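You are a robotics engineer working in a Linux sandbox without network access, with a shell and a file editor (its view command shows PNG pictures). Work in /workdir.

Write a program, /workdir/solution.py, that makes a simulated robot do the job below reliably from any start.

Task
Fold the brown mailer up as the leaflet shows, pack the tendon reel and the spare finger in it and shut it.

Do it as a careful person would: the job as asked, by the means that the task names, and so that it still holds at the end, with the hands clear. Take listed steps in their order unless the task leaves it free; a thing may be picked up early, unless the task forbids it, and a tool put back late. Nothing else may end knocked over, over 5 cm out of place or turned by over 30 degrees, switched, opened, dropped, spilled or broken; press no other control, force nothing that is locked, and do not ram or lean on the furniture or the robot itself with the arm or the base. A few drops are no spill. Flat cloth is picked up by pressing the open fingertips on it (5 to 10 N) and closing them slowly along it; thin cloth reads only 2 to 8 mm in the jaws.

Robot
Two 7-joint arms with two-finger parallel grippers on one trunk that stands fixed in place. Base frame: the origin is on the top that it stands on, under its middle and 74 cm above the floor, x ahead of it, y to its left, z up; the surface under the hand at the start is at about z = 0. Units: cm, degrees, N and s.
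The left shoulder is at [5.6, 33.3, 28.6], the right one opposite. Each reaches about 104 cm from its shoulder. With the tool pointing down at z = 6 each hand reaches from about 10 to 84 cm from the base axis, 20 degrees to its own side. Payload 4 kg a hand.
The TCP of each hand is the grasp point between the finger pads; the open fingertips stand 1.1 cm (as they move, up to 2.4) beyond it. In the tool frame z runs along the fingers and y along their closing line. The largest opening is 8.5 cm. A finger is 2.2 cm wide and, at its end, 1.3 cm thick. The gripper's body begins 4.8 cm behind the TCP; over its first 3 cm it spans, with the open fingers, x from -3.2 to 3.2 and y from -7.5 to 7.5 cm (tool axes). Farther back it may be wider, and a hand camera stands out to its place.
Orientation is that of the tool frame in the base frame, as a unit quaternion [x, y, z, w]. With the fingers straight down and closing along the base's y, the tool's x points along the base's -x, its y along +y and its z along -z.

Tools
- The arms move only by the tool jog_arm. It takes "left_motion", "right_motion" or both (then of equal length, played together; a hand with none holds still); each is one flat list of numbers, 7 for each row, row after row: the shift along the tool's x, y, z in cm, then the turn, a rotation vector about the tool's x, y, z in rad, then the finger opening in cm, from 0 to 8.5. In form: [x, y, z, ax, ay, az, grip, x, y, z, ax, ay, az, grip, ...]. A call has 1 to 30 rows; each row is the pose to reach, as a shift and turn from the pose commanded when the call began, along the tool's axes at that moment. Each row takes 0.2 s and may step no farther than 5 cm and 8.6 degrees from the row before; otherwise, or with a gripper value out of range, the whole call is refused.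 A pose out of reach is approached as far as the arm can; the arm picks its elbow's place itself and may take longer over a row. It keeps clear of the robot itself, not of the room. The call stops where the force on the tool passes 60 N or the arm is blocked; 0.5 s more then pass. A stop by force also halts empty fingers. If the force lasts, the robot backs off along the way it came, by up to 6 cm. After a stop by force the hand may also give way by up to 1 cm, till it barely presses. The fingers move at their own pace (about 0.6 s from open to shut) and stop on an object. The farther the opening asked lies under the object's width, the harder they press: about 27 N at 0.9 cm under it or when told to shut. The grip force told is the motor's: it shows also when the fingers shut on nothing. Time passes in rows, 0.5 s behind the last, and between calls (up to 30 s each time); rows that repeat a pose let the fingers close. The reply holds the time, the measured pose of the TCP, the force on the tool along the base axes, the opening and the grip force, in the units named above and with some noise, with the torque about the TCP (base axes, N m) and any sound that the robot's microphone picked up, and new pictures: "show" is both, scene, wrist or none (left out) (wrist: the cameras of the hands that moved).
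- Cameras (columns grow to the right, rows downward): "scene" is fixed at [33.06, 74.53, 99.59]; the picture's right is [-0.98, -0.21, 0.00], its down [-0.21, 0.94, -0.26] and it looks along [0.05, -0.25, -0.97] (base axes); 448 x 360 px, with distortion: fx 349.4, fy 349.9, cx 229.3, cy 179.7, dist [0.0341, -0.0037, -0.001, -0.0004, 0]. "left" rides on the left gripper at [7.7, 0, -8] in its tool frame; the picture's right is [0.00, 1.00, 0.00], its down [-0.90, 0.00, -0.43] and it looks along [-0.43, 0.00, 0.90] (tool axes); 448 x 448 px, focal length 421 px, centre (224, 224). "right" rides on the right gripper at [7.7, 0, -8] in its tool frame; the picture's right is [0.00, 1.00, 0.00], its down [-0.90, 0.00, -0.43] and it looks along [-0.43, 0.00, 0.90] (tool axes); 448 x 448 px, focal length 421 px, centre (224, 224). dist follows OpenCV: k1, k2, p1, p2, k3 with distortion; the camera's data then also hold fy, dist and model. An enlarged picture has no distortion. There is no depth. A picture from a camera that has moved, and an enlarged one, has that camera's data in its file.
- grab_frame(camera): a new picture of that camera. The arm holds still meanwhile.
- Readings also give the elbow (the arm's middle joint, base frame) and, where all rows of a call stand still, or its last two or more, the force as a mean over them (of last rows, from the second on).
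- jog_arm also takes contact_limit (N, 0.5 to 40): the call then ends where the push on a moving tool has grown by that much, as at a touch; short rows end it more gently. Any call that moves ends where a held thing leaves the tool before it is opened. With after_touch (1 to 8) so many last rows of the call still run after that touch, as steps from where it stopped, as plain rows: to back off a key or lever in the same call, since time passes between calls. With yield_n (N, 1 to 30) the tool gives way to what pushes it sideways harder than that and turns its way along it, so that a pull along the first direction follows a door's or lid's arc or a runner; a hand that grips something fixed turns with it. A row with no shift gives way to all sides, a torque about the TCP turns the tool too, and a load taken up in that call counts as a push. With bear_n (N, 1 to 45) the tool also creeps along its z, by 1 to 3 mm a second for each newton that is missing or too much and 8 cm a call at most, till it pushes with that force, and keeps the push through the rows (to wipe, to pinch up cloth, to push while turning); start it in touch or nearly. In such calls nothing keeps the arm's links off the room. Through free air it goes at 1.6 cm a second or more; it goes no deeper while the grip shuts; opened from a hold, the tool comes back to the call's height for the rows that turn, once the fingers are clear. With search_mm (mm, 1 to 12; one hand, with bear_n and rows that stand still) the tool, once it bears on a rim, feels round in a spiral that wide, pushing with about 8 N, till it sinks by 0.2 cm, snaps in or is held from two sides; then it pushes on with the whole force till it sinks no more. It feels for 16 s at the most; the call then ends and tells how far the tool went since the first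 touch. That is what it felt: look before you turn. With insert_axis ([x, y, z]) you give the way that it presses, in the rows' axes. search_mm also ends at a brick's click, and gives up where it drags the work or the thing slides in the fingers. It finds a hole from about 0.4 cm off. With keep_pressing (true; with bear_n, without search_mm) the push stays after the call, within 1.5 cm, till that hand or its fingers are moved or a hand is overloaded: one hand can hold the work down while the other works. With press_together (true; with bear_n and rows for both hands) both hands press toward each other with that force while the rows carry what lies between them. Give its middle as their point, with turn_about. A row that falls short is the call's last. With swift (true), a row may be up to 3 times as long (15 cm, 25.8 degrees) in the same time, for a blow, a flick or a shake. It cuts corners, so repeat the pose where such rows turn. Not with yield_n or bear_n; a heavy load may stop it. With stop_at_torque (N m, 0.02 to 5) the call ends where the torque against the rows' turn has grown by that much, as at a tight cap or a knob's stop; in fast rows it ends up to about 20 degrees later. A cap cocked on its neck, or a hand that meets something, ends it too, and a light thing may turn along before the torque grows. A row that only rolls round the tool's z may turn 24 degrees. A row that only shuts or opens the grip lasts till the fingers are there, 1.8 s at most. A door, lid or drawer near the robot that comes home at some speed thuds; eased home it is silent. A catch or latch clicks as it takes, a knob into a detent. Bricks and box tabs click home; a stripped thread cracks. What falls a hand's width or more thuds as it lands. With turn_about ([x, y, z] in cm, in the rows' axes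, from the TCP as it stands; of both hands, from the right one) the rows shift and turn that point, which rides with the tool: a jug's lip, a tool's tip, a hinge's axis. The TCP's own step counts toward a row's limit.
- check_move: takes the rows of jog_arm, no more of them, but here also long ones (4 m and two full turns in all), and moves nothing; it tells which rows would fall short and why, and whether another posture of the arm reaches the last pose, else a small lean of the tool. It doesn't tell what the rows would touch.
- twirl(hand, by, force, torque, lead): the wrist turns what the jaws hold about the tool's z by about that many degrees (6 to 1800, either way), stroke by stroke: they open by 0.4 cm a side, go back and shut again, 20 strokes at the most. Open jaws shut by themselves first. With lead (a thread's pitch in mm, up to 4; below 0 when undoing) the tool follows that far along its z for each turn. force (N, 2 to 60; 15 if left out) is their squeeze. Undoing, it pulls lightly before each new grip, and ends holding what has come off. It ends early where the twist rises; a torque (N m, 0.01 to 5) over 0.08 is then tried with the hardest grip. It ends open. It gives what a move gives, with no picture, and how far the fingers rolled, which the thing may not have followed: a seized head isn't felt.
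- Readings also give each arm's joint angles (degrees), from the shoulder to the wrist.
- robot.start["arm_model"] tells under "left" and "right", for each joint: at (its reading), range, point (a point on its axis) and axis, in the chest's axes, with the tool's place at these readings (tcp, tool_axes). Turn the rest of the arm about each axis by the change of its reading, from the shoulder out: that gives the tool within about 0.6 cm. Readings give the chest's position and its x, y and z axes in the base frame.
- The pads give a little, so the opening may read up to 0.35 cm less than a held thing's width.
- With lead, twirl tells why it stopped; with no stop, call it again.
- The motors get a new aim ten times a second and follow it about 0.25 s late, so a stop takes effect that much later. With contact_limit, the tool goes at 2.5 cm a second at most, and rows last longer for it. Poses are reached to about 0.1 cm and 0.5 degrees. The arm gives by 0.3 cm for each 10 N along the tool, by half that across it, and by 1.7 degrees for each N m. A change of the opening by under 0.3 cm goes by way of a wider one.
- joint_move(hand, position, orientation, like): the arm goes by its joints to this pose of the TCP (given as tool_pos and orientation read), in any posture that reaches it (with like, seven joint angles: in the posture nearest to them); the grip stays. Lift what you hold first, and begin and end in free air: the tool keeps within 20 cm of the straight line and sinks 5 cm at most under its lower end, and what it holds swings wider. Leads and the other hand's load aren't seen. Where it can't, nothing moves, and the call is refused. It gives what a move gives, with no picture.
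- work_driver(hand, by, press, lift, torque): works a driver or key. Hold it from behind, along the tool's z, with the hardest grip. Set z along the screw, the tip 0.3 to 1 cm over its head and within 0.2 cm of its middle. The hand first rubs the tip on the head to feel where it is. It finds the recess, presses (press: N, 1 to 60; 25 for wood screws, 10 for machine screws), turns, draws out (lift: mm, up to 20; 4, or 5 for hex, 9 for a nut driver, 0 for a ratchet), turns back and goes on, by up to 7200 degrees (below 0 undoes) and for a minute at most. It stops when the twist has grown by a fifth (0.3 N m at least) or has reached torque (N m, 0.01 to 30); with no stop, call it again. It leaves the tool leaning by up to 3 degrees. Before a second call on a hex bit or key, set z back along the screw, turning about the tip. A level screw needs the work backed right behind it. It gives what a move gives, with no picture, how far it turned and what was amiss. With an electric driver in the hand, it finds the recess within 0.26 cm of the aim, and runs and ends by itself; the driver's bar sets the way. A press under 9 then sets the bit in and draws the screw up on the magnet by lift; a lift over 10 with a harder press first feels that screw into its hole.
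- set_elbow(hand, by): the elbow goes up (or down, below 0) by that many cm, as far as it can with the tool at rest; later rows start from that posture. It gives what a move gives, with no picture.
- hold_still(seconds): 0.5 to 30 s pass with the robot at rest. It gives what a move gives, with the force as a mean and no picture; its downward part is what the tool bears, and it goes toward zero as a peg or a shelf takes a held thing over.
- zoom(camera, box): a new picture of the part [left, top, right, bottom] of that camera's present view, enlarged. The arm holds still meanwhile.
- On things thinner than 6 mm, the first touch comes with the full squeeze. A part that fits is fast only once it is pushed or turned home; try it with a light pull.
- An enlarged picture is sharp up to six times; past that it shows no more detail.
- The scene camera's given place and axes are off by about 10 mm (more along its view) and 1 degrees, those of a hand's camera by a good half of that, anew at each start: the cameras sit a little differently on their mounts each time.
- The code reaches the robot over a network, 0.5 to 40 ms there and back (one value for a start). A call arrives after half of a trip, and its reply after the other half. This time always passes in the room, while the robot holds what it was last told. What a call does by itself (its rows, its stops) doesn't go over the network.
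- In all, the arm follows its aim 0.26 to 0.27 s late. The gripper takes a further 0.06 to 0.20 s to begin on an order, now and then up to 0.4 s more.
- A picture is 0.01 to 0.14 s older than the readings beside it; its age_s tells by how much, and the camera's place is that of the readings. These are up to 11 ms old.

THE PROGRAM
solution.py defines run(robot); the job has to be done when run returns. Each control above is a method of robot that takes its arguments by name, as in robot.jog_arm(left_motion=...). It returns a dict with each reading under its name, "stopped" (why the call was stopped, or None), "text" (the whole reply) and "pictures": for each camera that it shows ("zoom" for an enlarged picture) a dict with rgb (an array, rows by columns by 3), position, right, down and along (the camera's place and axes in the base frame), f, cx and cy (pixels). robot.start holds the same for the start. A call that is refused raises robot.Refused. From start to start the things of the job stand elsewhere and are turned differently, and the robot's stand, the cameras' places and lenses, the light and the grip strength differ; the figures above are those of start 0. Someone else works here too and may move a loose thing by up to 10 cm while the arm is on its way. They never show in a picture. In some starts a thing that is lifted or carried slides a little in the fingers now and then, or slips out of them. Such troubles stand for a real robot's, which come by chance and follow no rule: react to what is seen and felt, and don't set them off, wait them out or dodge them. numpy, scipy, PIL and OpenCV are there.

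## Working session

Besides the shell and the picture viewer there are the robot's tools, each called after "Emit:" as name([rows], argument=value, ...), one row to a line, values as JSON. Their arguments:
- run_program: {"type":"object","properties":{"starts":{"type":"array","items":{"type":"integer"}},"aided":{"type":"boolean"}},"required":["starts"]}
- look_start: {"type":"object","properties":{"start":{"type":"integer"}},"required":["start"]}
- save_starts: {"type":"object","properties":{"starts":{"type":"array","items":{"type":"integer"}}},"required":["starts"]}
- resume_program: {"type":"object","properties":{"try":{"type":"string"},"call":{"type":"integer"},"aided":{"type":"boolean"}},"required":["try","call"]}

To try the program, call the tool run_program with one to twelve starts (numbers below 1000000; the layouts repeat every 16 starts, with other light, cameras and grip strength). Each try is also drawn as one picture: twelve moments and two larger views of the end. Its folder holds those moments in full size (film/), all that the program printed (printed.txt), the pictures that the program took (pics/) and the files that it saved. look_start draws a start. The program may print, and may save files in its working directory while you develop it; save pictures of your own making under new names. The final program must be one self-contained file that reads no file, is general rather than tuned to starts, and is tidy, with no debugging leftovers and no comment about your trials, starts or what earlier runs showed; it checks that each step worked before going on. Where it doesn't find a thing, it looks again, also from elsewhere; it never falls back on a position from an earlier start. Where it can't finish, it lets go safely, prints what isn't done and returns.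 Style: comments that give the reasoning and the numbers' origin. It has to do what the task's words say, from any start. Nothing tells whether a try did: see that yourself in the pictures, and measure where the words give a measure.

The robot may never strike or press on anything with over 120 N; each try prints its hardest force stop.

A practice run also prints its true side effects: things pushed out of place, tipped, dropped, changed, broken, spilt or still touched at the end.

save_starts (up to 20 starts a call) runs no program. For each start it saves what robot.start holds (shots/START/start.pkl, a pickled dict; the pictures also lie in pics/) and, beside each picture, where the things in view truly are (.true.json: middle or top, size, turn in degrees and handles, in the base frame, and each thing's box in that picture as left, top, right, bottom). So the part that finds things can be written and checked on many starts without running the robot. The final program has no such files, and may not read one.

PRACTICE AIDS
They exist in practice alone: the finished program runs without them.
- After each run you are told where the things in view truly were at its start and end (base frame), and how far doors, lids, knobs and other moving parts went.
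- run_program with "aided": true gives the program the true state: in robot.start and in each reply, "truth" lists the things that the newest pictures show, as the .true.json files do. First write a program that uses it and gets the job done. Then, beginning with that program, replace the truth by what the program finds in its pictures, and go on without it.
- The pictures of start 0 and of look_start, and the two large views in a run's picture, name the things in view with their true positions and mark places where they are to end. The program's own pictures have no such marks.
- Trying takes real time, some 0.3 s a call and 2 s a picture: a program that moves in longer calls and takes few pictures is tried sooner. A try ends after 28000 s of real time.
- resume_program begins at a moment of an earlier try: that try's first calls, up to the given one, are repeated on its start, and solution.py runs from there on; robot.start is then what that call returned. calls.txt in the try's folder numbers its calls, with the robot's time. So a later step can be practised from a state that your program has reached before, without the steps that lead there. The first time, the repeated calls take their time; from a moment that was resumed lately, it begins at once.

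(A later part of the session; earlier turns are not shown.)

```bash
cd /workdir; ls runs | tail -15; wc -l src/*.py; cat lg; cat dev/log.py
```

```text
074_start42
074_start43
075_start48
076_start44
076_start45
076_start46
076_start47
076_start49
076_start50
076_start51
076_start53
076_start54
076_start55
076_start57
076_start59
   305 src/a_core.py
   655 src/b_strokes.py
   420 src/c_plan.py
   156 src/d_arms.py
   423 src/e_views.py
   276 src/f_looking.py
   555 src/g_job.py
  2790 total
#!/bin/sh
# ./lg runs/X [from step] : short log
awk -v k="${2:-0}" '/== [0-9]+ /{for(i=1;i<=NF;i++)if($i=="=="){s=$(i+1)}} s>=k' $1/log.txt | grep -v "held thing left\|PRINT Trying\|NOT DONE" | sed 's/  */ /g; s/\[ /[/g; s/; the commanded pose.*//' | cut -c1-${3:-150}

# ======================= development logging (works aided and unaided) =======================
import pickle,os,time,sys,traceback,base64
np.set_printoptions(precision=2,suppress=True,linewidth=200)
TRUTH={}; NCALL=[-1]; REC=[]; T0=time.time(); JOB=[None]; TAG=['survey']; LOGF=open('log.txt','w')
CHEAT=globals().get('CHEAT',False); STATE=globals().get('STATE'); SAVE=globals().get('SAVE',True)
def log(*a): print(f'{JOB[0].arms.reading["t"]:4.0f}s c{NCALL[0]}',*a,file=LOGF,flush=True)
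def note_truth(r):
    for t in r.get('truth') or []:
        if t['name']!='lid': TRUTH[t['name'].replace('brown mailer ','')]=t
def wrapm(cls,name):
    def deco(f):
        old=getattr(cls,name); setattr(cls,name,lambda self,*a,**k:f(old,self,*a,**k))
    return deco
@wrapm(Arms,'call')
def _(old,self,control,**k):
    NCALL[0]+=1; b4=self.reading; r=old(self,control,**k); note_truth(r)
    if 'left_tool_pos' in r:
        K=[f'{h}_{w}' for h in HANDS for w in('tool_pos','orientation','joint angles','elbow')]
        if 'left_joint angles' in r: pickle.dump((NCALL[0],control,k,{h:tuple(p) for h,p in self.aim.items()},{q:b4[q] for q in K},{q:r[q] for q in K},r['stopped']),open('moves.pkl','ab'))
        for h in HANDS:
            g=JOB[0].room.gap(np.array(r[f'{h}_elbow'],float)[None],JOB[0].room.furniture)[0]
            if g<8 and f'{h}_motion' in k: log(f'   elbow {h} {g:.1f} from furniture, {norm(posture(h,*self.pose(h)[:2])[0]-r[f"{h}_elbow"]):.1f} off')
    if len(r['text'])>9 and ('click' in r['text'] or 'thud' in r['text']): log('   heard',[l[:60] for l in r['text'].split('\n') if 'click' in l or 'thud' in l])
    if r.get('stopped') and 'as much as was asked' not in r['stopped']: log('   stop:',r['stopped'][:110])
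    for ln in r['text'].split('\n'):
        if control=='jog_arm' and ('out of reach' in ln or 'sound' in ln.lower()): log('   ~',ln[:130])
    return r
SHORT=lambda n:''.join(w[0] for w in n.split()) if n not in('lid','left lid wing','right lid wing') else {'lid':'lid','left lid wing':'lwing','right lid wing':'rwing'}[n]
def tfolds(): return {k:t['now'] for k,t in TRUTH.items() if k in PANELS and 'now' in t}
def tsite(n): t=TRUTH[n]; return np.array([*t['centre'][:2],t['yaw']],float)
def serr(site,n='brown mailer'):
    if n not in TRUTH: return np.zeros(3)
    t=tsite(n); return np.r_[to_local(t,site*[1,1,0])[:2],wrap(site[2]-t[2])].round(1)+0.
@wrapm(Looking,'view')
def _(old,self,hand):
    v=old(self,hand)
    if SAVE and TAG[0]!='survey':
        REC.append(dict(tag=TAG[0],call=NCALL[0],hand=hand,p=v.p,R=v.R,f=v.f,centre=v.centre,balls=v.balls,png=cv2.imencode('.png',v.rgb)[1],
                    error=v.lens.error.copy(),wood=v.lens.wood,site=self.site.copy(),seen=dict(self.seen),truth={k:(t.get('now'),t.get('centre'),t.get('yaw')) for k,t in TRUTH.items()}))
        pickle.dump(REC[-1],open('rec.pkl','ab')); REC.clear()
    return v
@wrapm(Looking,'survey')
def _(old,self):
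    JOB[0]=self; note_truth(self.arms.robot.start); old(self)
    log('survey',self.site,serr(self.site),self.room.table,self.room.leaflet,[(s,serr(s,i.name)) for i,s in self.lying.items()],[l.error for l in self.lenses.values()]); TAG[0]='x'
FITS=[]
_rc=read_card
def read_card(*a): FITS.append(_rc(*a)); return FITS[-1]
NF=[0]
@wrapm(Looking,'find_card')
def _(old,self,step=None):
    names=family(step.goal) if step else ()
    NF[0]+=1; was,TAG[0]=TAG[0],('find',NF[0],step and step.title); FITS.clear(); before=self.site; fail=None
    try: old(self,step)
    except Trouble as t: fail=t
    TAG[0]=was; T=tfolds(); e=serr(self.site)
    log(f'  find{NF[0]}','prior',serr(before),'err',e,' '.join(f'{f.share:.2f}/{f.doubt:.2f}' for f in FITS),' '.join(f'{SHORT(k)}={v:.0f}'+(f'({T[k]:.0f})' if k in T else '') for k,v in self.seen.items() if k in names or k=='back wall' or abs(v-T.get(k,v))>6 or (not T and names)),fail or '')
    if CHEAT:
        if fail or norm(e*[1,1,.2])>.45: log('  CHEAT site'); self.site=tsite('brown mailer')
        self.seen={k:T.get(k,v) or .1 for k,v in self.seen.items()}
    elif fail: raise fail
_fc=fit_card
def fit_card(*a,**k): LASTFIT[:]=LASTFIT[-1:]+[_fc(*a,**k)]; return LASTFIT[-1]
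LASTFIT=[]
@wrapm(Looking,'card_has_moved')
def _(old,self,*a):
    NF[0]+=1; was,TAG[0]=TAG[0],('glance',NF[0],()); r=old(self,*a); TAG[0]=was; f,g=LASTFIT[-2:]
    log(f'  glance{NF[0]}','prior',serr(self.site),'fit',serr(f.site),f'{f.share:.2f}/{f.doubt:.2f} free {g.share:.2f}','ALARM' if r else '')
    return norm(serr(self.site)*[1,1,.2])>.6 if CHEAT else r
_fi=find_item
def find_item(views,item,*a):
    r=_fi(views,item,*a)
    if TAG[0]!='survey': log('  item',item.name,r[0],f'{r[1]:.2f}',serr(r[0],item.name))
    return r
@wrapm(Holding,'slide')
def _(old,self,sl,c): log('  slide',sl.cost[c].round(),sl.start,sl.sites[c]); old(self,sl,c)
@wrapm(Holding,'take_hold')
def _(old,self,hand,hold,force):
    old(self,hand,hold,force); H=hold.pose; log('  hold',hand,hold.kind,(H.p+H.R[:,2]*2).round(1),f'lean {lean_of(H.R):.0f} g {self.arms.pose(hand).grip:.2f}')
@wrapm(Bending,'start_flap')
def _(old,self,*a):
    r=old(self,*a)
    if r is None: log('  flap slipped')
    return r
@wrapm(Bending,'bend')
def _(old,self,step,plan):
    R=plan.stroke[2].R; log('  bend',plan.worker,f'm {plan.margin:.1f}','axis',-R[:,2].round(1),'cam',R[:,0].round(1),'tip',(plan.stroke[2].p+R[:,2]*2.4).round(1)); old(self,step,plan)
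@wrapm(Packing,'set_down')
def _(old,self,pose):
    h=self.carried[1]; t=self.arms.touch
    def tt(*a,**k):
        b=self.arms.force(h); r=t(*a,**k); log('  touch',r,'z',self.arms.pose(h).p[2].round(2),'of',(pose.p[2]-OVER_FLOOR).round(2),b,self.arms.force(h)); return r
    self.arms.touch=tt
    try: old(self,pose)
    finally: del self.arms.touch
@wrapm(Packing,'set_aside')
def _(old,self,item,swept): log('  set aside',item.name); old(self,item,swept); log('  now at',self.lying[item],norm((swept-self.lying[item])[:,:2]).min().round(1))
@wrapm(Job,'attempt')
def _(old,self,steps):
    try: return old(self,steps)
    except Trouble as t: log('  TROUBLE',t); raise
@wrapm(Job,'worked')
def _(old,self,step,clicked):
    r=old(self,step,clicked)
    if step.kind=='pack' and step.subject.name in TRUTH: t=TRUTH[step.subject.name]; log('  in box',to_local(tsite('brown mailer'),t['centre']),wrap(t['yaw']-tsite('brown mailer')[2]))
    if not r: log('  NOT DONE')
    return r
@wrapm(Job,'do')
def _(old,self,steps,*a):
    if a: log('== square'); return old(self,steps,*a)
    k=17-len(steps); h=self.held and (self.held[0],[i for i,x in enumerate(HOLDS) if x is self.held[1]][0])
    pickle.dump(dict(k=k,call=NCALL[0],site=self.site,folds=self.folds,seen=self.seen,held=h,anchor=self.anchor and (tuple(self.anchor[0]),self.anchor[1]),aim={h:tuple(p) for h,p in self.arms.aim.items()},
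        table=tuple(self.room.table),leaflet=self.room.leaflet,lying={i.name:s for i,s in self.lying.items()},lens={h:(l.error,l.wood) for h,l in self.lenses.items()},pressing=self.arms.pressing,truth=TRUTH,
        reading={k:v for k,v in self.arms.reading.items() if k not in('pictures','truth','text','arm_model')}),open(f'state{k}.pkl','wb'))
    log(f'== {k} {steps[0].title} [{time.time()-T0:.0f}s]',self.site.round(1))
    if k>=globals().get('LAST',99): raise Trouble('dev stop')
    old(self,steps)
ARM_MODEL={'left': {'at': [-21.21, 26.53, 20.82, 86.28, -9.77, 68.96, -136.46], 'range': [[-175.0, 175.0], [-126.0, 126.0], [-175.0, 175.0], [2.0, 145.0], [-175.0, 175.0], [-117.0, 117.0], [-175.0, 175.0]], 'point': [[6.0, 33.0, -12.83], [5.81, 33.5, 0.0], [14.34, 37.49, 18.83], [23.5, 40.41, 37.55], [38.01, 53.33, 29.97], [45.19, 60.13, 26.17], [45.2, 60.13, 9.43]], 'axis': [[0.0, 0.0, -1.0], [-0.3618, 0.9323, 0.0], [0.4164, 0.1616, 0.8947], [-0.6346, 0.7563, 0.1588], [0.6767, 0.6431, -0.3586], [-0.6888, 0.725, 0.0004], [0.0001, 0.0006, -1.0]], 'slides': [False, False, False, False, False, False, False], 'tcp': [45.21, 60.14, -4.78], 'tool_axes': [[-1.0, 0.0002, -0.0001], [0.0002, 1.0, 0.0006], [0.0001, 0.0006, -1.0]]}, 'right': {'at': [49.74, 24.94, -0.73, 71.02, 0.36, 84.02, 129.58], 'range': [[-175.0, 175.0], [-126.0, 126.0], [-175.0, 175.0], [2.0, 145.0], [-175.0, 175.0], [-117.0, 117.0], [-175.0, 175.0]], 'point': [[6.0, -33.0, -12.83], [6.41, -33.35, 0.0], [12.63, -26.99, 19.08], [17.87, -19.82, 38.16], [30.58, -3.43, 36.0], [37.28, 4.71, 34.9], [37.28, 4.71, 18.16]], 'axis': [[0.0, 0.0, 1.0], [-0.7632, 0.6462, 0.0], [-0.2724, -0.3217, -0.9068], [-0.7705, 0.6374, 0.0054], [-0.6335, -0.7668, 0.1037], [-0.771, 0.6369, -0.001], [-0.0011, 0.0002, 1.0]], 'slides': [False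, False, False, False, False, False, False], 'tcp': [37.3, 4.71, 3.95], 'tool_axes': [[-1.0, -0.0004, -0.0011], [-0.0004, 1.0, -0.0002], [0.0011, -0.0002, -1.0]]}}
if STATE:
    D={}; _ls=leaflet_steps
    def leaflet_steps(): return _ls()[D['k']:]
    @wrapm(Arms,'__init__')
    def _(old,self,robot,room):
        D.update(pickle.loads(base64.b64decode(STATE[min(STATE,key=lambda t:abs(t-robot.start.get('t',0)))]))); print('t',robot.start.get('t'),list(STATE),file=LOGF)
        if 'left_tool_pos' not in robot.start: robot.start.update(D['reading'])
        robot.start.setdefault('arm_model',ARM_MODEL); old(self,robot,room)
    def _resume(j):
        JOB[0]=j; TAG[0]='x'; TRUTH.update(D['truth']); NCALL[0]=D['call']; j.room=j.arms.room=Room(Table(*D['table']),D['leaflet']); j.site,j.folds,j.seen=D['site'],D['folds'],D['seen']
        for i in LOOKS: j.note(i,D['lying'].get(i.name))
        j.packed=[i for i in LOOKS if i not in j.lying]
        j.held=D['held'] and (D['held'][0],HOLDS[D['held'][1]]); j.anchor=D['anchor'] and (Pose(*D['anchor'][0]),D['anchor'][1]); j.arms.pressing=D['pressing']
        j.arms.aim={h:Pose(*p) for h,p in D['aim'].items()}
        for h,l in j.lenses.items(): l.error,l.wood=D['lens'][h]
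    Looking.survey=_resume
_run=run
_print=print
def print(*a,**k):
    if 'file' in k: return _print(*a,**k)
    log('PRINT',*a); t=' '.join(map(str,a))
    if not t.startswith('Trying'): _print(t[:110])
def run(robot):
    import ctypes,glob,cProfile
    cv2.setNumThreads(1)
    for f in glob.glob(os.path.dirname(np.__file__)+'/../numpy.libs/*openblas*'): ctypes.CDLL(f).scipy_openblas_set_num_threads64_(1)
    P=cProfile.Profile() if globals().get('PROF') else None
    try:
        P.runcall(_run,robot) if P else _run(robot)
        P and P.dump_stats('run.prof')
    except Exception: traceback.print_exc(file=LOGF); LOGF.flush(); print('CRASH',traceback.format_exc()[-300:])
    log('end',f'[{time.time()-T0:.0f}s, cpu {time.process_time():.0f}]',' '.join(f'{SHORT(k)}={v:.0f}' for k,v in tfolds().items()))
```

```bash
cd /workdir; cat src/b_strokes.py
```

```text
# ---------------------------------------------------------------------------- holds
# The blank weighs a quarter of a newton, so the second hand has to hold it for every bend.
# Two fingertips set apart keep it from pivoting.

Hold = namedtuple('Hold', 'kind side pose hover')


def backed_off(pose, by):
    return pose._replace(p=pose.p - pose.R[:, 2] * by)


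def swivelled(pose, pivot, turn):
    return Pose(pivot + turn @ (pose.p - pivot), turn @ pose.R, pose.grip)


def press(kind, side, spot, yaw, lean, grip):
    """Both fingertips on a spot of the card; the tool leans about the line through them."""
    R = upright(yaw)
    R = leaned(R, R[:, 0], lean)
    tip = np.array(spot, float) + Z * PAD_X * abs(np.sin(np.radians(lean)))
    pose = Pose(tip - R[:, 2] * tip_z(grip), R, grip)
    return Hold(kind, side, pose, pose._replace(p=pose.p + Z * 2.5 - R[:, 2] * 2.5))


ERECT = {'back wall': 85, 'front wall': 88, 'lid': -43}     # how the box stands once its sides are locked


def on_lid_end(folds, x, camera, depth, grip=0):
    """The jaws round the tuck flap, in line with it, so deep from its free edge."""
    R = leaned(upright(camera), Y, 90 - folds['back wall'] - folds['lid'] - folds.get('tuck flap', 0))
    return Pose(on_panel('tuck flap', (x, 21.15 + TUCK - depth), folds) - R[:, 2] * tip_z(0), R, grip)


def _holds():
    holds = []
    leans = (-38, -20, 0, 20, 35)
    # One tip on the base, behind the reach of the overbent front wall, yet far enough from the
    # back crease that lifting the wall (3 N) cannot prise the base up.
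    for x, angle, turn, lean in itertools.product((-6.5, 0, 6.5), range(0, 181, 30), (-90, 90), leans):
        spot = np.array([x, 2.0, CARD]) + rot(Z, angle) @ X * 3.5
        if abs(spot[0]) <= 6.6:
            holds.append(press('base', None, spot, angle + turn, lean, 6.3))
    for side, s in SIGN.items():
        for yaw, lean in itertools.product(range(0, 360, 30), leans):
            grip = 5 + 1.8 * np.cos(np.radians(yaw)) ** 2        # the flap is wider than it is long
            holds.append(press('flap', side, (17.7 * s, 0, CARD), yaw, lean, grip))
        for yaw, lean in itertools.product((0, 180), (0, 15, 30, 45)):
            R = leaned(upright(yaw), s * X, lean)
            for x in (2.5, 4, 5.5):                               # beside the thumb notch
                pose = Pose(np.array([x * s, -HALF_Y, 3.0]) - R[:, 2] * tip_z(0), R, 0)
                holds.append(Hold('pinch', side, pose, backed_off(Pose(pose.p - Y * 1.0, R, 5.6), 7)))
        # On top of a finished side: the tips lie across its outer edge and leave the wing room to pass.
        # Leaned further, they would squeeze the box out sideways.
        for yaw, lean, y in itertools.product((0, 180), (15, 22), (0.5, -1)):
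            R = leaned(upright(yaw), s * X, lean)
            slope = R[:, 0] * np.sign(R[0, 0]) * s
            tip = np.array([(HALF_X + CARD / 2) * s, y, HEIGHT + CARD]) + slope * (PAD_X - 0.7)
            pose = Pose(tip - R[:, 2] * tip_z(5.5), R, 5.5)
            holds.append(Hold('rim', side, pose, pose._replace(p=pose.p + Z * 1.5 + s * X * 2.5)))
    for x, camera in itertools.product((-2.5, 0, 2.5), (0, 180)):  # deep enough to hold the lid itself
        holds.append(Hold('lid', None, on_lid_end(ERECT, x, camera, 6.6), on_lid_end(ERECT, x, camera, -0.4, OPEN)))
    return holds


HOLDS = _holds()


# ---------------------------------------------------------------------------- strokes
# A crease gives elastically up to 13 degrees, yields at 1 N cm for each cm of its length, and
# when let go keeps 0.56 of the largest bend.  So a flap that is to stand near 90 degrees is
# bent to about 145.  A stroke is a list of (pose of the tool, fold angles meanwhile).

KEEPS = 0.5
TIP_CORNERS = np.array([(i * x, j * y, z) for i in (1, -1) for j in (1, -1)
                        for x, y, z in ((PAD_X, PAD_Y, 2.4), (0.8, 1.4, 1.85))])


def low_corner(R, out, grip=0):
    """From the TCP to the lowest point of the fingertips' side that faces against `out`."""
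    across = int(np.argmax(abs(out @ R[:, :2])))
    half = np.array([PAD_X, grip / 2 + PAD_Y])
    corner = -half * np.sign(R[2, :2].round(3))
    corner[across] = -half[across] * np.sign(out @ R[:, across])
    return R @ np.append(corner, tip_z(grip))


def pushing(name, flat, folds, R):
    """The shut fingers just touching the outer face of a panel at a point of it."""
    normal = -placement(name, folds)[0][:, 2]
    corners = TIP_CORNERS @ R.T
    height = corners @ normal
    weights = np.exp((height.min() - height) / 0.35)             # hands over smoothly between corners
    offset = weights @ corners / weights.sum()
    return Pose(on_panel(name, flat, folds, 0) - offset + normal * (offset @ normal - height.min()), R, 0)


# A flat flap is started by friction on its free edge.  Long flaps bow under that push; `top` is
# the shape that the first lift ends in, `rest` what the creases keep of it, and `ride` how far
# above the fingertip the edge then lies.
Lift = namedtuple('Lift', 'panel out reach push top rest ride')
LIFTS = {'front wall': Lift('front wall', -Y, HALF_Y + HEIGHT, 12, {'front wall': 40}, {'front wall': 17}, 1.5),
         'back wall': Lift('tuck flap', Y, HALF_Y + HEIGHT + LID + TUCK, 4.5,
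                           {'back wall': 8, 'lid': 37, 'tuck flap': 8}, {'back wall': 0, 'lid': 10, 'tuck flap': 1}, 2.4)}


def swung(lift, folds, inward=0.):
    """From a flat flap's free edge to a point of its outer face, `inward` from that edge."""
    name, reach = lift.panel, lift.reach - inward
    while PANELS[name].crease > reach:
        name = PANELS[name].parent
    return on_panel(name, lift.out[:2] * reach, folds, 0) - lift.out * lift.reach


def first_lift(lift, touching, folds):
    """The poses that start a flat flap: over the table beside its edge, on it, at the edge, and up."""
    beside = touching.p + lift.out * 1.3
    return [(touching._replace(p=p), folds) for p in (beside + Z * 3.5, beside, touching.p, touching.p + swung(lift, lift.top))]


def is_begun(lift, folds):
    """Whether the free edge is high enough to ride on the finger without a first lift."""
    return swung(lift, {**folds, 'base': 0})[2] > lift.ride + 0.7


def wall_stroke(name, folds, x, camera, sideways, forward):
    """Raise the front or the back wall by its free edge and overbend it.

    A fingertip pressed against the edge takes it along an arc by friction.  Once the flap is
    steep, the tip pushes its face.  The back wall is led by the far end of the lid.  That end
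    only stays pressed to the finger while the lid's crease keeps yielding, so its arc spirals in.
    """
    lift, front = LIFTS[name], name == 'front wall'
    R = leaned(leaned(upright(camera), X, sideways), -lift.out, forward)
    touching = Pose(lift.out * lift.reach + X * x - low_corner(R, lift.out), R, 0)
    furthest = 143 if front else 122
    rest = {**folds, **({name: 74} if front else {name: 56, 'lid': 20})}

    def bowed(angle):
        return {name: angle} if front else {name: angle, 'lid': np.interp(angle, [0, 9, 25, 45, 65, 100], [10, 29, 36, 40, 40, 34]),
                                            'tuck flap': np.interp(angle, [0, 9, 50, 70], [1, 6, 6, 2])}

    def at(shape, preload=0.):
        steep = ramp(sum(shape.values()), 80 + forward, 95 + forward)
        p = touching.p + swung(lift, shape, preload * (1 - steep) + lift.ride * steep) + R[:, 2] * lift.ride * (1 - steep)
        return touching._replace(p=p + Z * 0.2 * steep), {**folds, **shape}

    begun = is_begun(lift, folds)
    first = {part: folds.get(part, 0) for part in lift.rest} if begun else lift.rest
    shapes = map(bowed, np.arange(20, furthest, 7) if front else [1.5, 3, 5, 7, *np.arange(9, furthest, 5)])
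    shapes = itertools.dropwhile(lambda shape: swung(lift, shape)[2] < swung(lift, first)[2], shapes)
    path = [at(first, -3.5)] * 4 if begun else first_lift(lift, touching, folds)
    path += [at(first, -1.0)] * 3 + [at(first)]
    path += [at(shape, 0.1 * ramp(shape[name], 65, 40)) for shape in shapes] + [at(bowed(furthest))] * 5
    for angle in np.arange(furthest - 8, 61 if front else 33, -8):
        pose, shape = at(bowed(angle))
        path.append((pose, shape if angle > rest[name] else rest))
    return path + [(pose._replace(p=pose.p + lift.out + Z * 5), rest)]


def upright_stroke(folds, x, camera, sideways):
    """Set the back wall upright and the lid leaning back, out of the hands' way.

    A leaning wall holds its ears too high for the sides to roll over them.  The jaws take the
    tuck flap deep enough to hold the lid as well, and use the lid as a push rod on the wall.
    """
    R = leaned(upright(camera), X, sideways)
    rest = {**folds, 'back wall': 88, 'lid': -43, 'left back ear': -46, 'right back ear': -46}

    def at(wall, lid, grip=0, further=0.):
        now = {**folds, 'back wall': wall, 'lid': lid}
        along = leaned(R, Y, 90 - wall - lid)
        tip = on_panel('lid', (x, 21.15 + TUCK - 6.6 - further), now)
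        return Pose(tip - along[:, 2] * tip_z(0), along, grip), now

    first = folds['back wall'], folds['lid']
    knots = [(60, first[1] + 14), (78, 2)] if first[0] < 48 else [(70, 2)]     # a low wall is drawn up first
    knots = np.array([knot for knot in (*knots, (90, -18), (150, -60)) if knot[0] > first[0] + 8])
    path = [at(*first, OPEN, further) for further in (-8, -5, -2.5, 0)] + [at(*first, grip) for grip in (6, 4, 2, 0, 0, 0, 0)]
    path += [at(wall, np.interp(wall, [first[0], *knots[:, 0]], [first[1], *knots[:, 1]])) for wall in range(first[0] + 5, 147, 5)]
    path += [at(*state) for state in ((150, -60), (165, -75), (150, -66), (138, -60), (126, -54), (114, -48), (106, -45))]
    path += [at(106, -45, grip) for grip in (2, 4, 6, OPEN, OPEN)]
    return path + [(at(106, -45, OPEN, further)[0], rest) for further in (-4, -8)]


EAR_KNOTS = (-46, -15, 20, 70, 166)


def ear_stroke(name, folds, yaw, leans):
    """Push an ear round its upright crease with the shut fingers, almost flat against its wall.

    It then rests square.  One that stuck out would ride up the rising side and lay its wall back.
    `leans` lists the hand's turn and its lean (outwards, away from the box) at EAR_KNOTS.
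    """
    out, back = PANELS[name].out, 'back' in name
    away, furthest, rest = (Y if back else -Y), 166, 88

    def at(angle, pressing=True):
        late = ramp(angle, 0, 70)                                 # by then the knuckles have to clear the walls
        flat = (out[0] * (EAR_X + 4.2 - 1.0 * late), away[1] * (HALF_Y + 3.3 + 0.8 * late))
        now = {**folds, name: angle}
        if pressing and back:                                     # the free wall gives a little under the push
            now['back wall'] += 6 * np.cos(np.radians(angle))
        turn, outwards, further = (np.interp(angle, EAR_KNOTS, part) for part in np.transpose(leans))
        lean = out * outwards + away * further
        R = leaned(upright((yaw + turn) * out[0]), lean + 1e-9, norm(lean))
        return pushing(name, flat, now, R), {**now, name: angle if pressing else max(angle, rest)}

    start = min(folds.get(name, 0), 0)
    panel = placement(name, {**folds, name: start})[0]
    behind = at(start, False)[0]
    behind = behind._replace(p=behind.p - panel[:, 2] * 1.3)
    easing = [at(angle, False) for angle in range(furthest - 14, rest - 20, -14)]
    return ([(behind._replace(p=behind.p + panel @ out * 3 + out + Z), folds), (behind, folds)]
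            + [at(angle) for angle in [*range(start, 30, 7), *range(35, furthest, 11)] + [furthest] * 5]
            + easing + [(backed_off(easing[-1][0], 5), easing[-1][1])])


def square_stroke(folds, side, camera, lean):
    """Press a folded back ear down on the base.  That sets its wall square, which folding the ears has laid back."""
    R = leaned(upright(camera), -Y * 0.6 + X * SIGN[side] * 0.8, lean)
    tip = np.array([EAR_X * SIGN[side], HALF_Y - 2.1, HEIGHT + 0.15 + PAD_X * np.sin(np.radians(lean))])
    return [(Pose(tip + Z * height - R[:, 2] * tip_z(0), R, 0), folds) for height in (4, 1, 0, 1, 4)]


SIDE_PARTS = ('outer wall', 'wall top', 'inner wall', 'front ear', 'back ear')


def side_folds(side, folds, raised, rolled):
    """The outer wall pushes the ears in as it rises.  Of the double crease, the first one yields first."""
    ears = {f'{side} {end} ear': max(folds[f'{side} {end} ear'], raised) for end in ('front', 'back')}
    inner = max(min(0.4 * rolled, 14), rolled - 90)
    return {**folds, **ears, f'{side} outer wall': raised, f'{side} wall top': rolled - inner, f'{side} inner wall': inner}


STANDS = 78                               # an outer wall stays above this angle only if its tab holds it


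def locked(folds):
    """The angles of the sides that stand, and of the ears inside them."""
    return {f'{side} {part}': 90 for side in SIGN for part in SIDE_PARTS if folds.get(f'{side} outer wall', 0) > STANDS}


def astride(R, out, x, y, height, grip):
    """The jaws closing along `out`, with the outer finger's pad at x and the tips at a height."""
    low = low_corner(R, out, grip)
    return Pose(out * (x - grip / 2) + Y * (y - low[1]) + Z * (height - low[2]), R, grip)


def side_point(side, folds, inward=0.):
    """Distance from the middle and height of a point on an inner wall's outer face."""
    point = on_panel(f'{side} inner wall', (SIGN[side] * (SIDE_END - inward), 0), folds, 0)
    return point[0] * SIGN[side], point[2]


SIDE_TILT = 3.5                           # lifts a flat side's edge 1.8 cm off the table


def side_stroke(side, folds, y, camera, lean):
    """Raise a side's outer wall, while the holder tilts the card so that a finger gets below its edge.

    The double crease above the wall is only half as strong as its own, so a push on the free edge
    raises the inner wall instead.  That serves as a handle: the jaws shut on it and pull it up.
    """
    out, R, grip = SIGN[side] * X, leaned(upright(camera), Y, lean), 6.8
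    below = 1.2                                                   # the tip, under the edge

    def edge(raised, rolled):
        return side_point(side, side_folds(side, folds, raised, rolled))

    def at(x, height, opening, raised, rolled):
        return astride(R, out, x, y, height, opening), side_folds(side, folds, raised, rolled)

    def lifting(rolled, away=0., up=0.):
        """At first the hand leans outwards, which keeps its inner finger above the outer wall."""
        x, z = edge(0, rolled)
        pose, now = at(x + away, z + up - below, grip, 0, rolled)
        return swivelled(pose, out * x + Z * z, rot(np.cross(Z, out), 18 * ramp(rolled, 40, 10))), now

    path = [lifting(0, 1.2, 5), lifting(0, 1.2), lifting(0)] + [lifting(rolled, -0.1) for rolled in range(2, 47, 4)]
    (x, z), (shut_x, shut_z) = edge(0, 46), edge(0, 90)
    centre, depth = shut_x - CARD / 2, shut_z - (z - below)
    for share in (0.2, 0.4, 0.6, 0.8, 1, 1, 1, 1):
< truncated lines 284-392 >
...angle, grip=0, depth=3.):
        now = {**folds, 'tuck flap': angle}
        return on_lid_end(now, x, camera, depth, grip), now

    path = [at(0, OPEN, depth) for depth in (-3, 3)] + [at(0, grip) for grip in (6, 4, 2, 0, 0, 0, 0)]
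    path += [at(angle) for angle in [*range(6, furthest, 6)] + [furthest] * 4 + [*range(furthest - 7, rest, -7)]]
    return path + [at(rest, grip) for grip in (2, 4, 6, 6)] + [at(rest, 6, -3)]


def shut_stroke(folds, x, camera, sideways):
    """Bring the lid over with one fingertip while the other keeps the tuck flap bent.

    The flap's edge only clears the front wall when it is bent to 106 degrees, more than it keeps
    by itself.  Lid and flap form a roof, and the half open jaws come down on its two slopes.
    """
    loose, first = folds['tuck flap'], folds['back wall'] + folds['lid'] - 90

    def at(tilt, tuck, lean, behind=1.2, grip=OPEN):
        """The lid leans forward by `tilt`, the hand back by `lean`; the rear tip is so far `behind` the ridge."""
        wall = np.interp(tilt, [first, -25], [folds['back wall'], 91])
        now = {**folds, 'back wall': wall, 'lid': 90 + tilt - wall, 'tuck flap': tuck}
        R = leaned(leaned(upright(camera), X, sideways), Y, lean)
        corner = R @ [-PAD_X * np.sign(round(R[2, 0], 3)), np.sign(R[1, 1]) * grip / 2, tip_z(grip)]
        return Pose(on_panel('lid', (x, 21.15 - behind), now, 0) - corner, R, grip), now

    def roof(tilt, tuck, lean, down):
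        """The front tip is so far down the flap; the rule of sines gives the rest."""
        front, rear, ridge = np.sin(np.radians([tilt + tuck - 90 + lean, 90 - tilt - lean, tuck]))
        return at(tilt, tuck, lean, down * front / rear, down * ridge / rear + 0.1)

    knots = np.array([(24, loose, 32, 3.6), (32, 62, 18, 3.6), (39, 76, 8, 3.6), (45, 90, 0, 3.6), (49, 104, 0, 3.6),
                      (52, 121, 0, 3.4), (58, 120, 0, 2.9), (64, 113, 0, 2.35), (70, 104, 0, 1.8)])
    if first < 22:
        start = at(first, loose, 46)[0]
        start = start._replace(p=start.p + Y * 1.5 - Z)
        path = [(backed_off(start, 7), folds), (start, folds)]
        path += [at(tilt, loose, np.interp(tilt, [first, 22], [46, 38])) for tilt in range(first, 22, 7)]
        path += [at(22, loose, 38, grip=grip) for grip in (7, 5.5, 4.7, 4.7)]
    else:
        # Half shut already, the lid would give before the flap.  Sliding up the flap, the front tip holds it back.
        tilt = min(first - 3, 52)
        knots[:6] = np.linspace((tilt, loose, np.interp(tilt, [24, 45], [32, 0]), 4.2), knots[5], 6)
        start = roof(*knots[0])[0]
        path = [(backed_off(start, by), folds) for by in (7, 2)]
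    path += [roof(*row) for a, b in zip(knots, knots[1:]) for row in np.linspace(a, b, 3, endpoint=False)]
    path += [at(tilt, 100, 0, 5.25, grip) for tilt, grip in ((70, 5.1), (72, 5.3), (74, 5.6), (76, 5.9), (77, 6.2), (78, 6.5), (79, 6.8), (80, 6.8))]
    path += [at(tilt, 90, 0, 5.25, 6.8) for tilt in (83, 86, 88, 90, 91, 91, 91, 91)]
    return path + [(backed_off(path[-1][0], 5), path[-1][1])]


# ---------------------------------------------------------------------------- steps

def some(items, count):
    """So many items spread evenly over a list, with both of its ends."""
    return [items[k] for k in np.linspace(0, len(items) - 1, count).round().astype(int)]


def stacked(poses):
    return Pose(*(np.array(part, float) for part in zip(*poses)))


# What each kind of step is called, and the least angles that it has to leave for the next ones to work.
GOALS = {'wall': lambda name: (f'raise the {name}', {name: 57} if name == 'front wall' else {name: 8, 'lid': -20}),
         'upright': lambda name: ('set the back wall upright', {name: 78, 'lid': -70}),
         'ear': lambda name: (f'fold in the {name}', {name: 72}),
         'square': lambda name: (f'set the {name} square', {name: SQUARE}),
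         'side': lambda side: (f'raise the {side} side', {f'{side} outer wall': 28}),
         'roll': lambda side: (f'roll in and lock the {side} side', {f'{side} outer wall': STANDS}),
         'seat': lambda side: (f'press the {side} tab home', {f'{side} outer wall': STANDS}),
         'pack': lambda item: (f'pack the {item.name}', {}),
         'wing': lambda name: (f'bend the {name}', {name: 82}),
         'tuck': lambda name: (f'bend the {name}', {name: 35}),
         'shut': lambda name: ('shut the lid', {name: 82, 'tuck flap': 0})}
SQUARE = 84                               # a back wall that leans further holds its ears too high for a side's tab to reach its slot


class Step:
    """One bend, with all the strokes and holds that keep clear of the card and of each other."""

    def __init__(self, kind, subject, folds, touched, make, choices, may_hold):
        self.kind, self.subject, self.before = kind, subject, folds
        self.title, self.goal = GOALS[kind](subject)
        self.touched, self.make, self.choices, self.may_hold = touched, make, list(choices), may_hold
        self.after = self.bent = make(*self.choices[0])[-1][1]    # bent: by the stroke alone
        self.strokes, self.tried = None, []                       # tried: (hand, number of its stroke)
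        self.stroked = False                                      # whether this try got as far as its stroke
        self.barred = []                                          # sites where the hands found no way to it
        self.limit = dict.fromkeys(HANDS, 3.)                     # on the margin that a hand has with each stroke

    def outcomes(self, folds):
        """All the shapes that a try may have left."""
        if not self.stroked and self.kind != 'wall':
            return [folds]
        if self.kind in ('side', 'roll', 'seat'):
            sprung = itertools.product(range(1, 64, 4), range(1, 125, 8))
            return [side_folds(self.subject, folds, *state) for state in [*sprung, *[(90, 180)] * (self.kind != 'side')]]
        spans = {'back wall': range(1, 110, 4), 'lid': range(-65, 98 if self.kind == 'shut' else 45, 4), 'tuck flap': range(1, 110, 6)}
        angles = itertools.product(*(spans.get(name, range(-62, 130, 3)) for name in self.goal))
        shapes = [{**folds, **dict(zip(self.goal, these))} for these in angles]
        return [shape for shape in shapes if self.stroked or all(0 < shape[name] < folds.get(name, 0) + 20 for name in self.goal)]

    def is_done(self, seen):
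        """The back wall and the lid share their bend; together they must be steep enough for the jaws to take the lid."""
        return (all(seen.get(name, 0) >= least for name, least in self.goal.items())
                and (self.kind != 'wall' or sum(seen.get(name, 0) for name in self.goal) >= 38))

    def again(self, seen):
        """The same step, from the shape that a try has left."""
        step = self.remake({**self.before, **{name: round(seen[name]) for name in self.touched if name in seen}})
        step.remake, step.after, step.tried, step.barred = self.remake, self.after, self.tried, self.barred
        return step

    def prepare(self):
        if self.strokes is not None:
            return self
        states = [folds for _, folds in self.make(*self.choices[0])]
        keys = sorted({0, 1, *some(range(2, len(states)), 22)})
        others = [name for name in PANELS if name not in self.touched]
        dots = {k: (raised_dots(states[k], self.touched), raised_dots(states[k], others)) for k in keys}
        self.strokes, room = [], []
        for choice in self.choices:
            stroke = [pose for pose, _ in self.make(*choice)]
            gap = min(hand_gap(stroke[0]._replace(p=p), dots[0][1]) for p in np.linspace(stroke[0].p, stroke[1].p, 4))
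            for k in keys:
                # The links may graze the flap that is being pushed; it gives way.
                gap = min(gap, hand_gap(stroke[k], dots[k][0], slice(2, None)) + 0.6,
                          hand_gap(stroke[k], dots[k][1]), lowest_link(stroke[k]) - CARD)
                if gap < 0.3:
                    break
            else:
                self.strokes.append(stroke)
                room.append(gap)
        if not room:
            self.strokes = None
            raise Trouble('no stroke keeps clear of the card as it stands')
        self.stroke_room = np.array(room)
        self.keys = stacked([stacked([stroke[0], *some(stroke[1:], 7)]) for stroke in self.strokes])

        if not self.may_hold:
            self.holds, self.apart, self.twist = [None], np.full((len(room), 1), 9.), np.zeros((len(room), 1))
            return self

        swept = np.concatenate([part for k in keys for part in dots[k]])
        self.holds, room = [], []
        for hold in filter(self.may_hold, HOLDS):
            gripped = {'pinch': ['front wall'], 'lid': ['lid', 'tuck flap'], 'rim': [f'{hold.side} {part}' for part in SIDE_PARTS]}.get(hold.kind, [])
            rest = np.concatenate([raised_dots(states[k], set(PANELS) - set(gripped)) for k in keys]) if gripped else swept
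            opened = hold.pose._replace(grip=hold.hover.grip)
            gap = min(hand_gap(opened, np.concatenate(dots[0]), slice(2, None)), hand_gap(hold.pose, rest) + (0.5 if hold.kind == 'rim' else 0.2),
                      hand_gap(hold.hover, np.concatenate(dots[0])), lowest_link(hold.pose) - CARD)
            if gap >= 0.3:
                self.holds.append(hold)
                room.append(gap)
        if not room:
            self.strokes = None
            raise Trouble('no hold keeps clear of the card as it stands')
        self.hold_room = np.array(room)
        self.hold_poses = stacked([hold.pose for hold in self.holds])
        self.hovers = stacked([hold.hover for hold in self.holds])
        holder = hand_balls(*self.hold_poses)[:, None]
        radii = BALLS[:, 3] + 1.0 * (BALLS[:, 2] < -20)           # the robot keeps its wrists further apart
        self.apart = np.array([balls_gap(hand_balls(*stacked(some(stroke, 16))), radii, holder, radii).min(1)
                               for stroke in self.strokes])
        waiting = hand_balls(*stacked([stroke[0] for stroke in self.strokes]))[:, None]
        self.apart = np.minimum(self.apart, balls_gap(waiting, radii, hand_balls(*self.hovers), radii))
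        # A push that passes the holder at a distance twists the card under it; it slips near 130 N cm.
        self.twist = np.zeros_like(self.apart)
        if self.kind == 'wall':
            tips = [poses.p + poses.R[..., 2] * 2 for poses in (stacked([stroke[2] for stroke in self.strokes]), self.hold_poses)]
            self.twist = abs(tips[0][:, None, 0] - tips[1][:, 0]) * LIFTS[self.subject].push
            self.apart = np.minimum(self.apart, (105 - self.twist) / 10)
        return self


def wall_step(name, folds):
    front = name == 'front wall'
    choices = itertools.product((-5.5, -2.6, 2.6, 5.5) if front else (-3.8, 3.8), (-90, 90), (0, -14, 14, -28, 28), (0, 10))
    touched = [name] if front else [name, 'lid', 'tuck flap']
    return Step('wall', name, folds, touched, lambda *choice: wall_stroke(name, folds, *choice), choices,
                lambda hold: hold.kind == ('base' if front else 'flap'))


def upright_step(folds):
    choices = itertools.product((-4, 0, 4), (0, 180), (0, -12, 12))
    return Step('upright', 'back wall', folds, ['back wall', 'lid', 'tuck flap'], lambda *choice: upright_stroke(folds, *choice),
                choices, lambda hold: hold.kind == 'flap')


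def ear_step(side, end, folds):
    name = f'{side} {end} ear'
    if end == 'front':
        choices = [(yaw, [(0, *lean)] * 5) for yaw in range(0, 360, 30) for lean in itertools.product((0, 18, 34), (-15, 0, 15))]
    else:
        choices = [(yaw, [(0, *first), (-10, 48, 5), (-33, 24 + last / 2, -5), (-58, 9 + last, -13), (turn, last, -20)])
                   for yaw in (-20, -8, 4, 160, 172, 184) for first in ((52, 6), (48, 15)) for last in (3, 17, 30) for turn in (-70, -88)]
    return Step('ear', name, folds, [name], lambda *choice: ear_stroke(name, folds, *choice), choices,
                lambda hold: hold.kind == 'pinch')


def square_step(folds):
    choices = itertools.product(SIGN, range(0, 360, 45), (0, 12, 24))
    return Step('square', 'back wall', folds, [f'{side} back ear' for side in SIGN],
                lambda *choice: square_stroke(folds, *choice), choices, lambda hold: hold.kind == 'pinch')


def side_step(side, kind, folds):
    touched = [f'{side} {part}' for part in SIDE_PARTS]
    if folds.get(f'{side} outer wall', 0) > STANDS:
        choices = itertools.product(range(0, 360, 90), (0, -15, 15, -30))
        return Step('seat', side, folds, touched, lambda *choice: seat_stroke(side, folds, *choice), choices, None)
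    choices = itertools.product((-2.4, 2.4) if kind == 'side' else (-1.2, 0, 1.2), (-90, 90), (0, -12, 12, -24, -36))
    stroke = side_stroke if kind == 'side' else roll_stroke
    return Step(kind, side, folds, touched, lambda *choice: stroke(side, folds, *choice), choices,
                lambda hold: hold.kind == 'pinch')


def pack_step(item, folds):
    choices = itertools.product((item.camera, item.camera + 180), (0, -15, 15, -30, 30))
    return Step('pack', item, folds, ['front wall'], lambda *choice: pack_stroke(item, folds, *choice), choices, None)


def wing_step(side, folds):
    name = f'{side} lid wing'
    choices = itertools.product(range(0, 360, 30), (25, 36, 47), (-10, 8, 26))
    return Step('wing', name, folds, [name], lambda *choice: wing_stroke(name, folds, *choice), choices,
                lambda hold: hold.kind == 'lid')


def tuck_step(folds):
    choices = itertools.product((-2.5, 0, 2.5), (0, 180))
    return Step('tuck', 'tuck flap', folds, ['tuck flap'], lambda *choice: tuck_stroke(folds, *choice), choices, None)


def shut_step(folds):
    choices = itertools.product((-2.5, 0, 2.5), (0, 180), (0, -10, 10, -20, 20))
    return Step('shut', 'lid', folds, ['lid', 'tuck flap', 'front wall'], lambda *choice: shut_stroke(folds, *choice),
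                choices, lambda hold: hold.kind == 'rim')


def leaflet_steps():
    """The bends in the leaflet's order, with the packing as soon as the box stands."""
    steps = []

    def add(make, *arguments):
        steps.append(make(*arguments, steps[-1].after if steps else {}))
        steps[-1].remake = functools.partial(make, *arguments)

    add(wall_step, 'front wall')
    add(wall_step, 'back wall')
    add(upright_step)
    steps[-1].after = {**steps[-1].after, 'front wall': 90}       # from here on it is held upright
    for side, end in itertools.product(SIGN, ('back', 'front')):
        add(ear_step, side, end)
    for side, kind in itertools.product(('right', 'left'), ('side', 'roll')):
        add(side_step, side, kind)
    steps[-1].after = {**steps[-1].after, **ERECT}
    for item in (REEL, FINGER):
        add(pack_step, item)
    for side in SIGN:
        add(wing_step, side)
    add(tuck_step)
    add(shut_step)
    return steps
```

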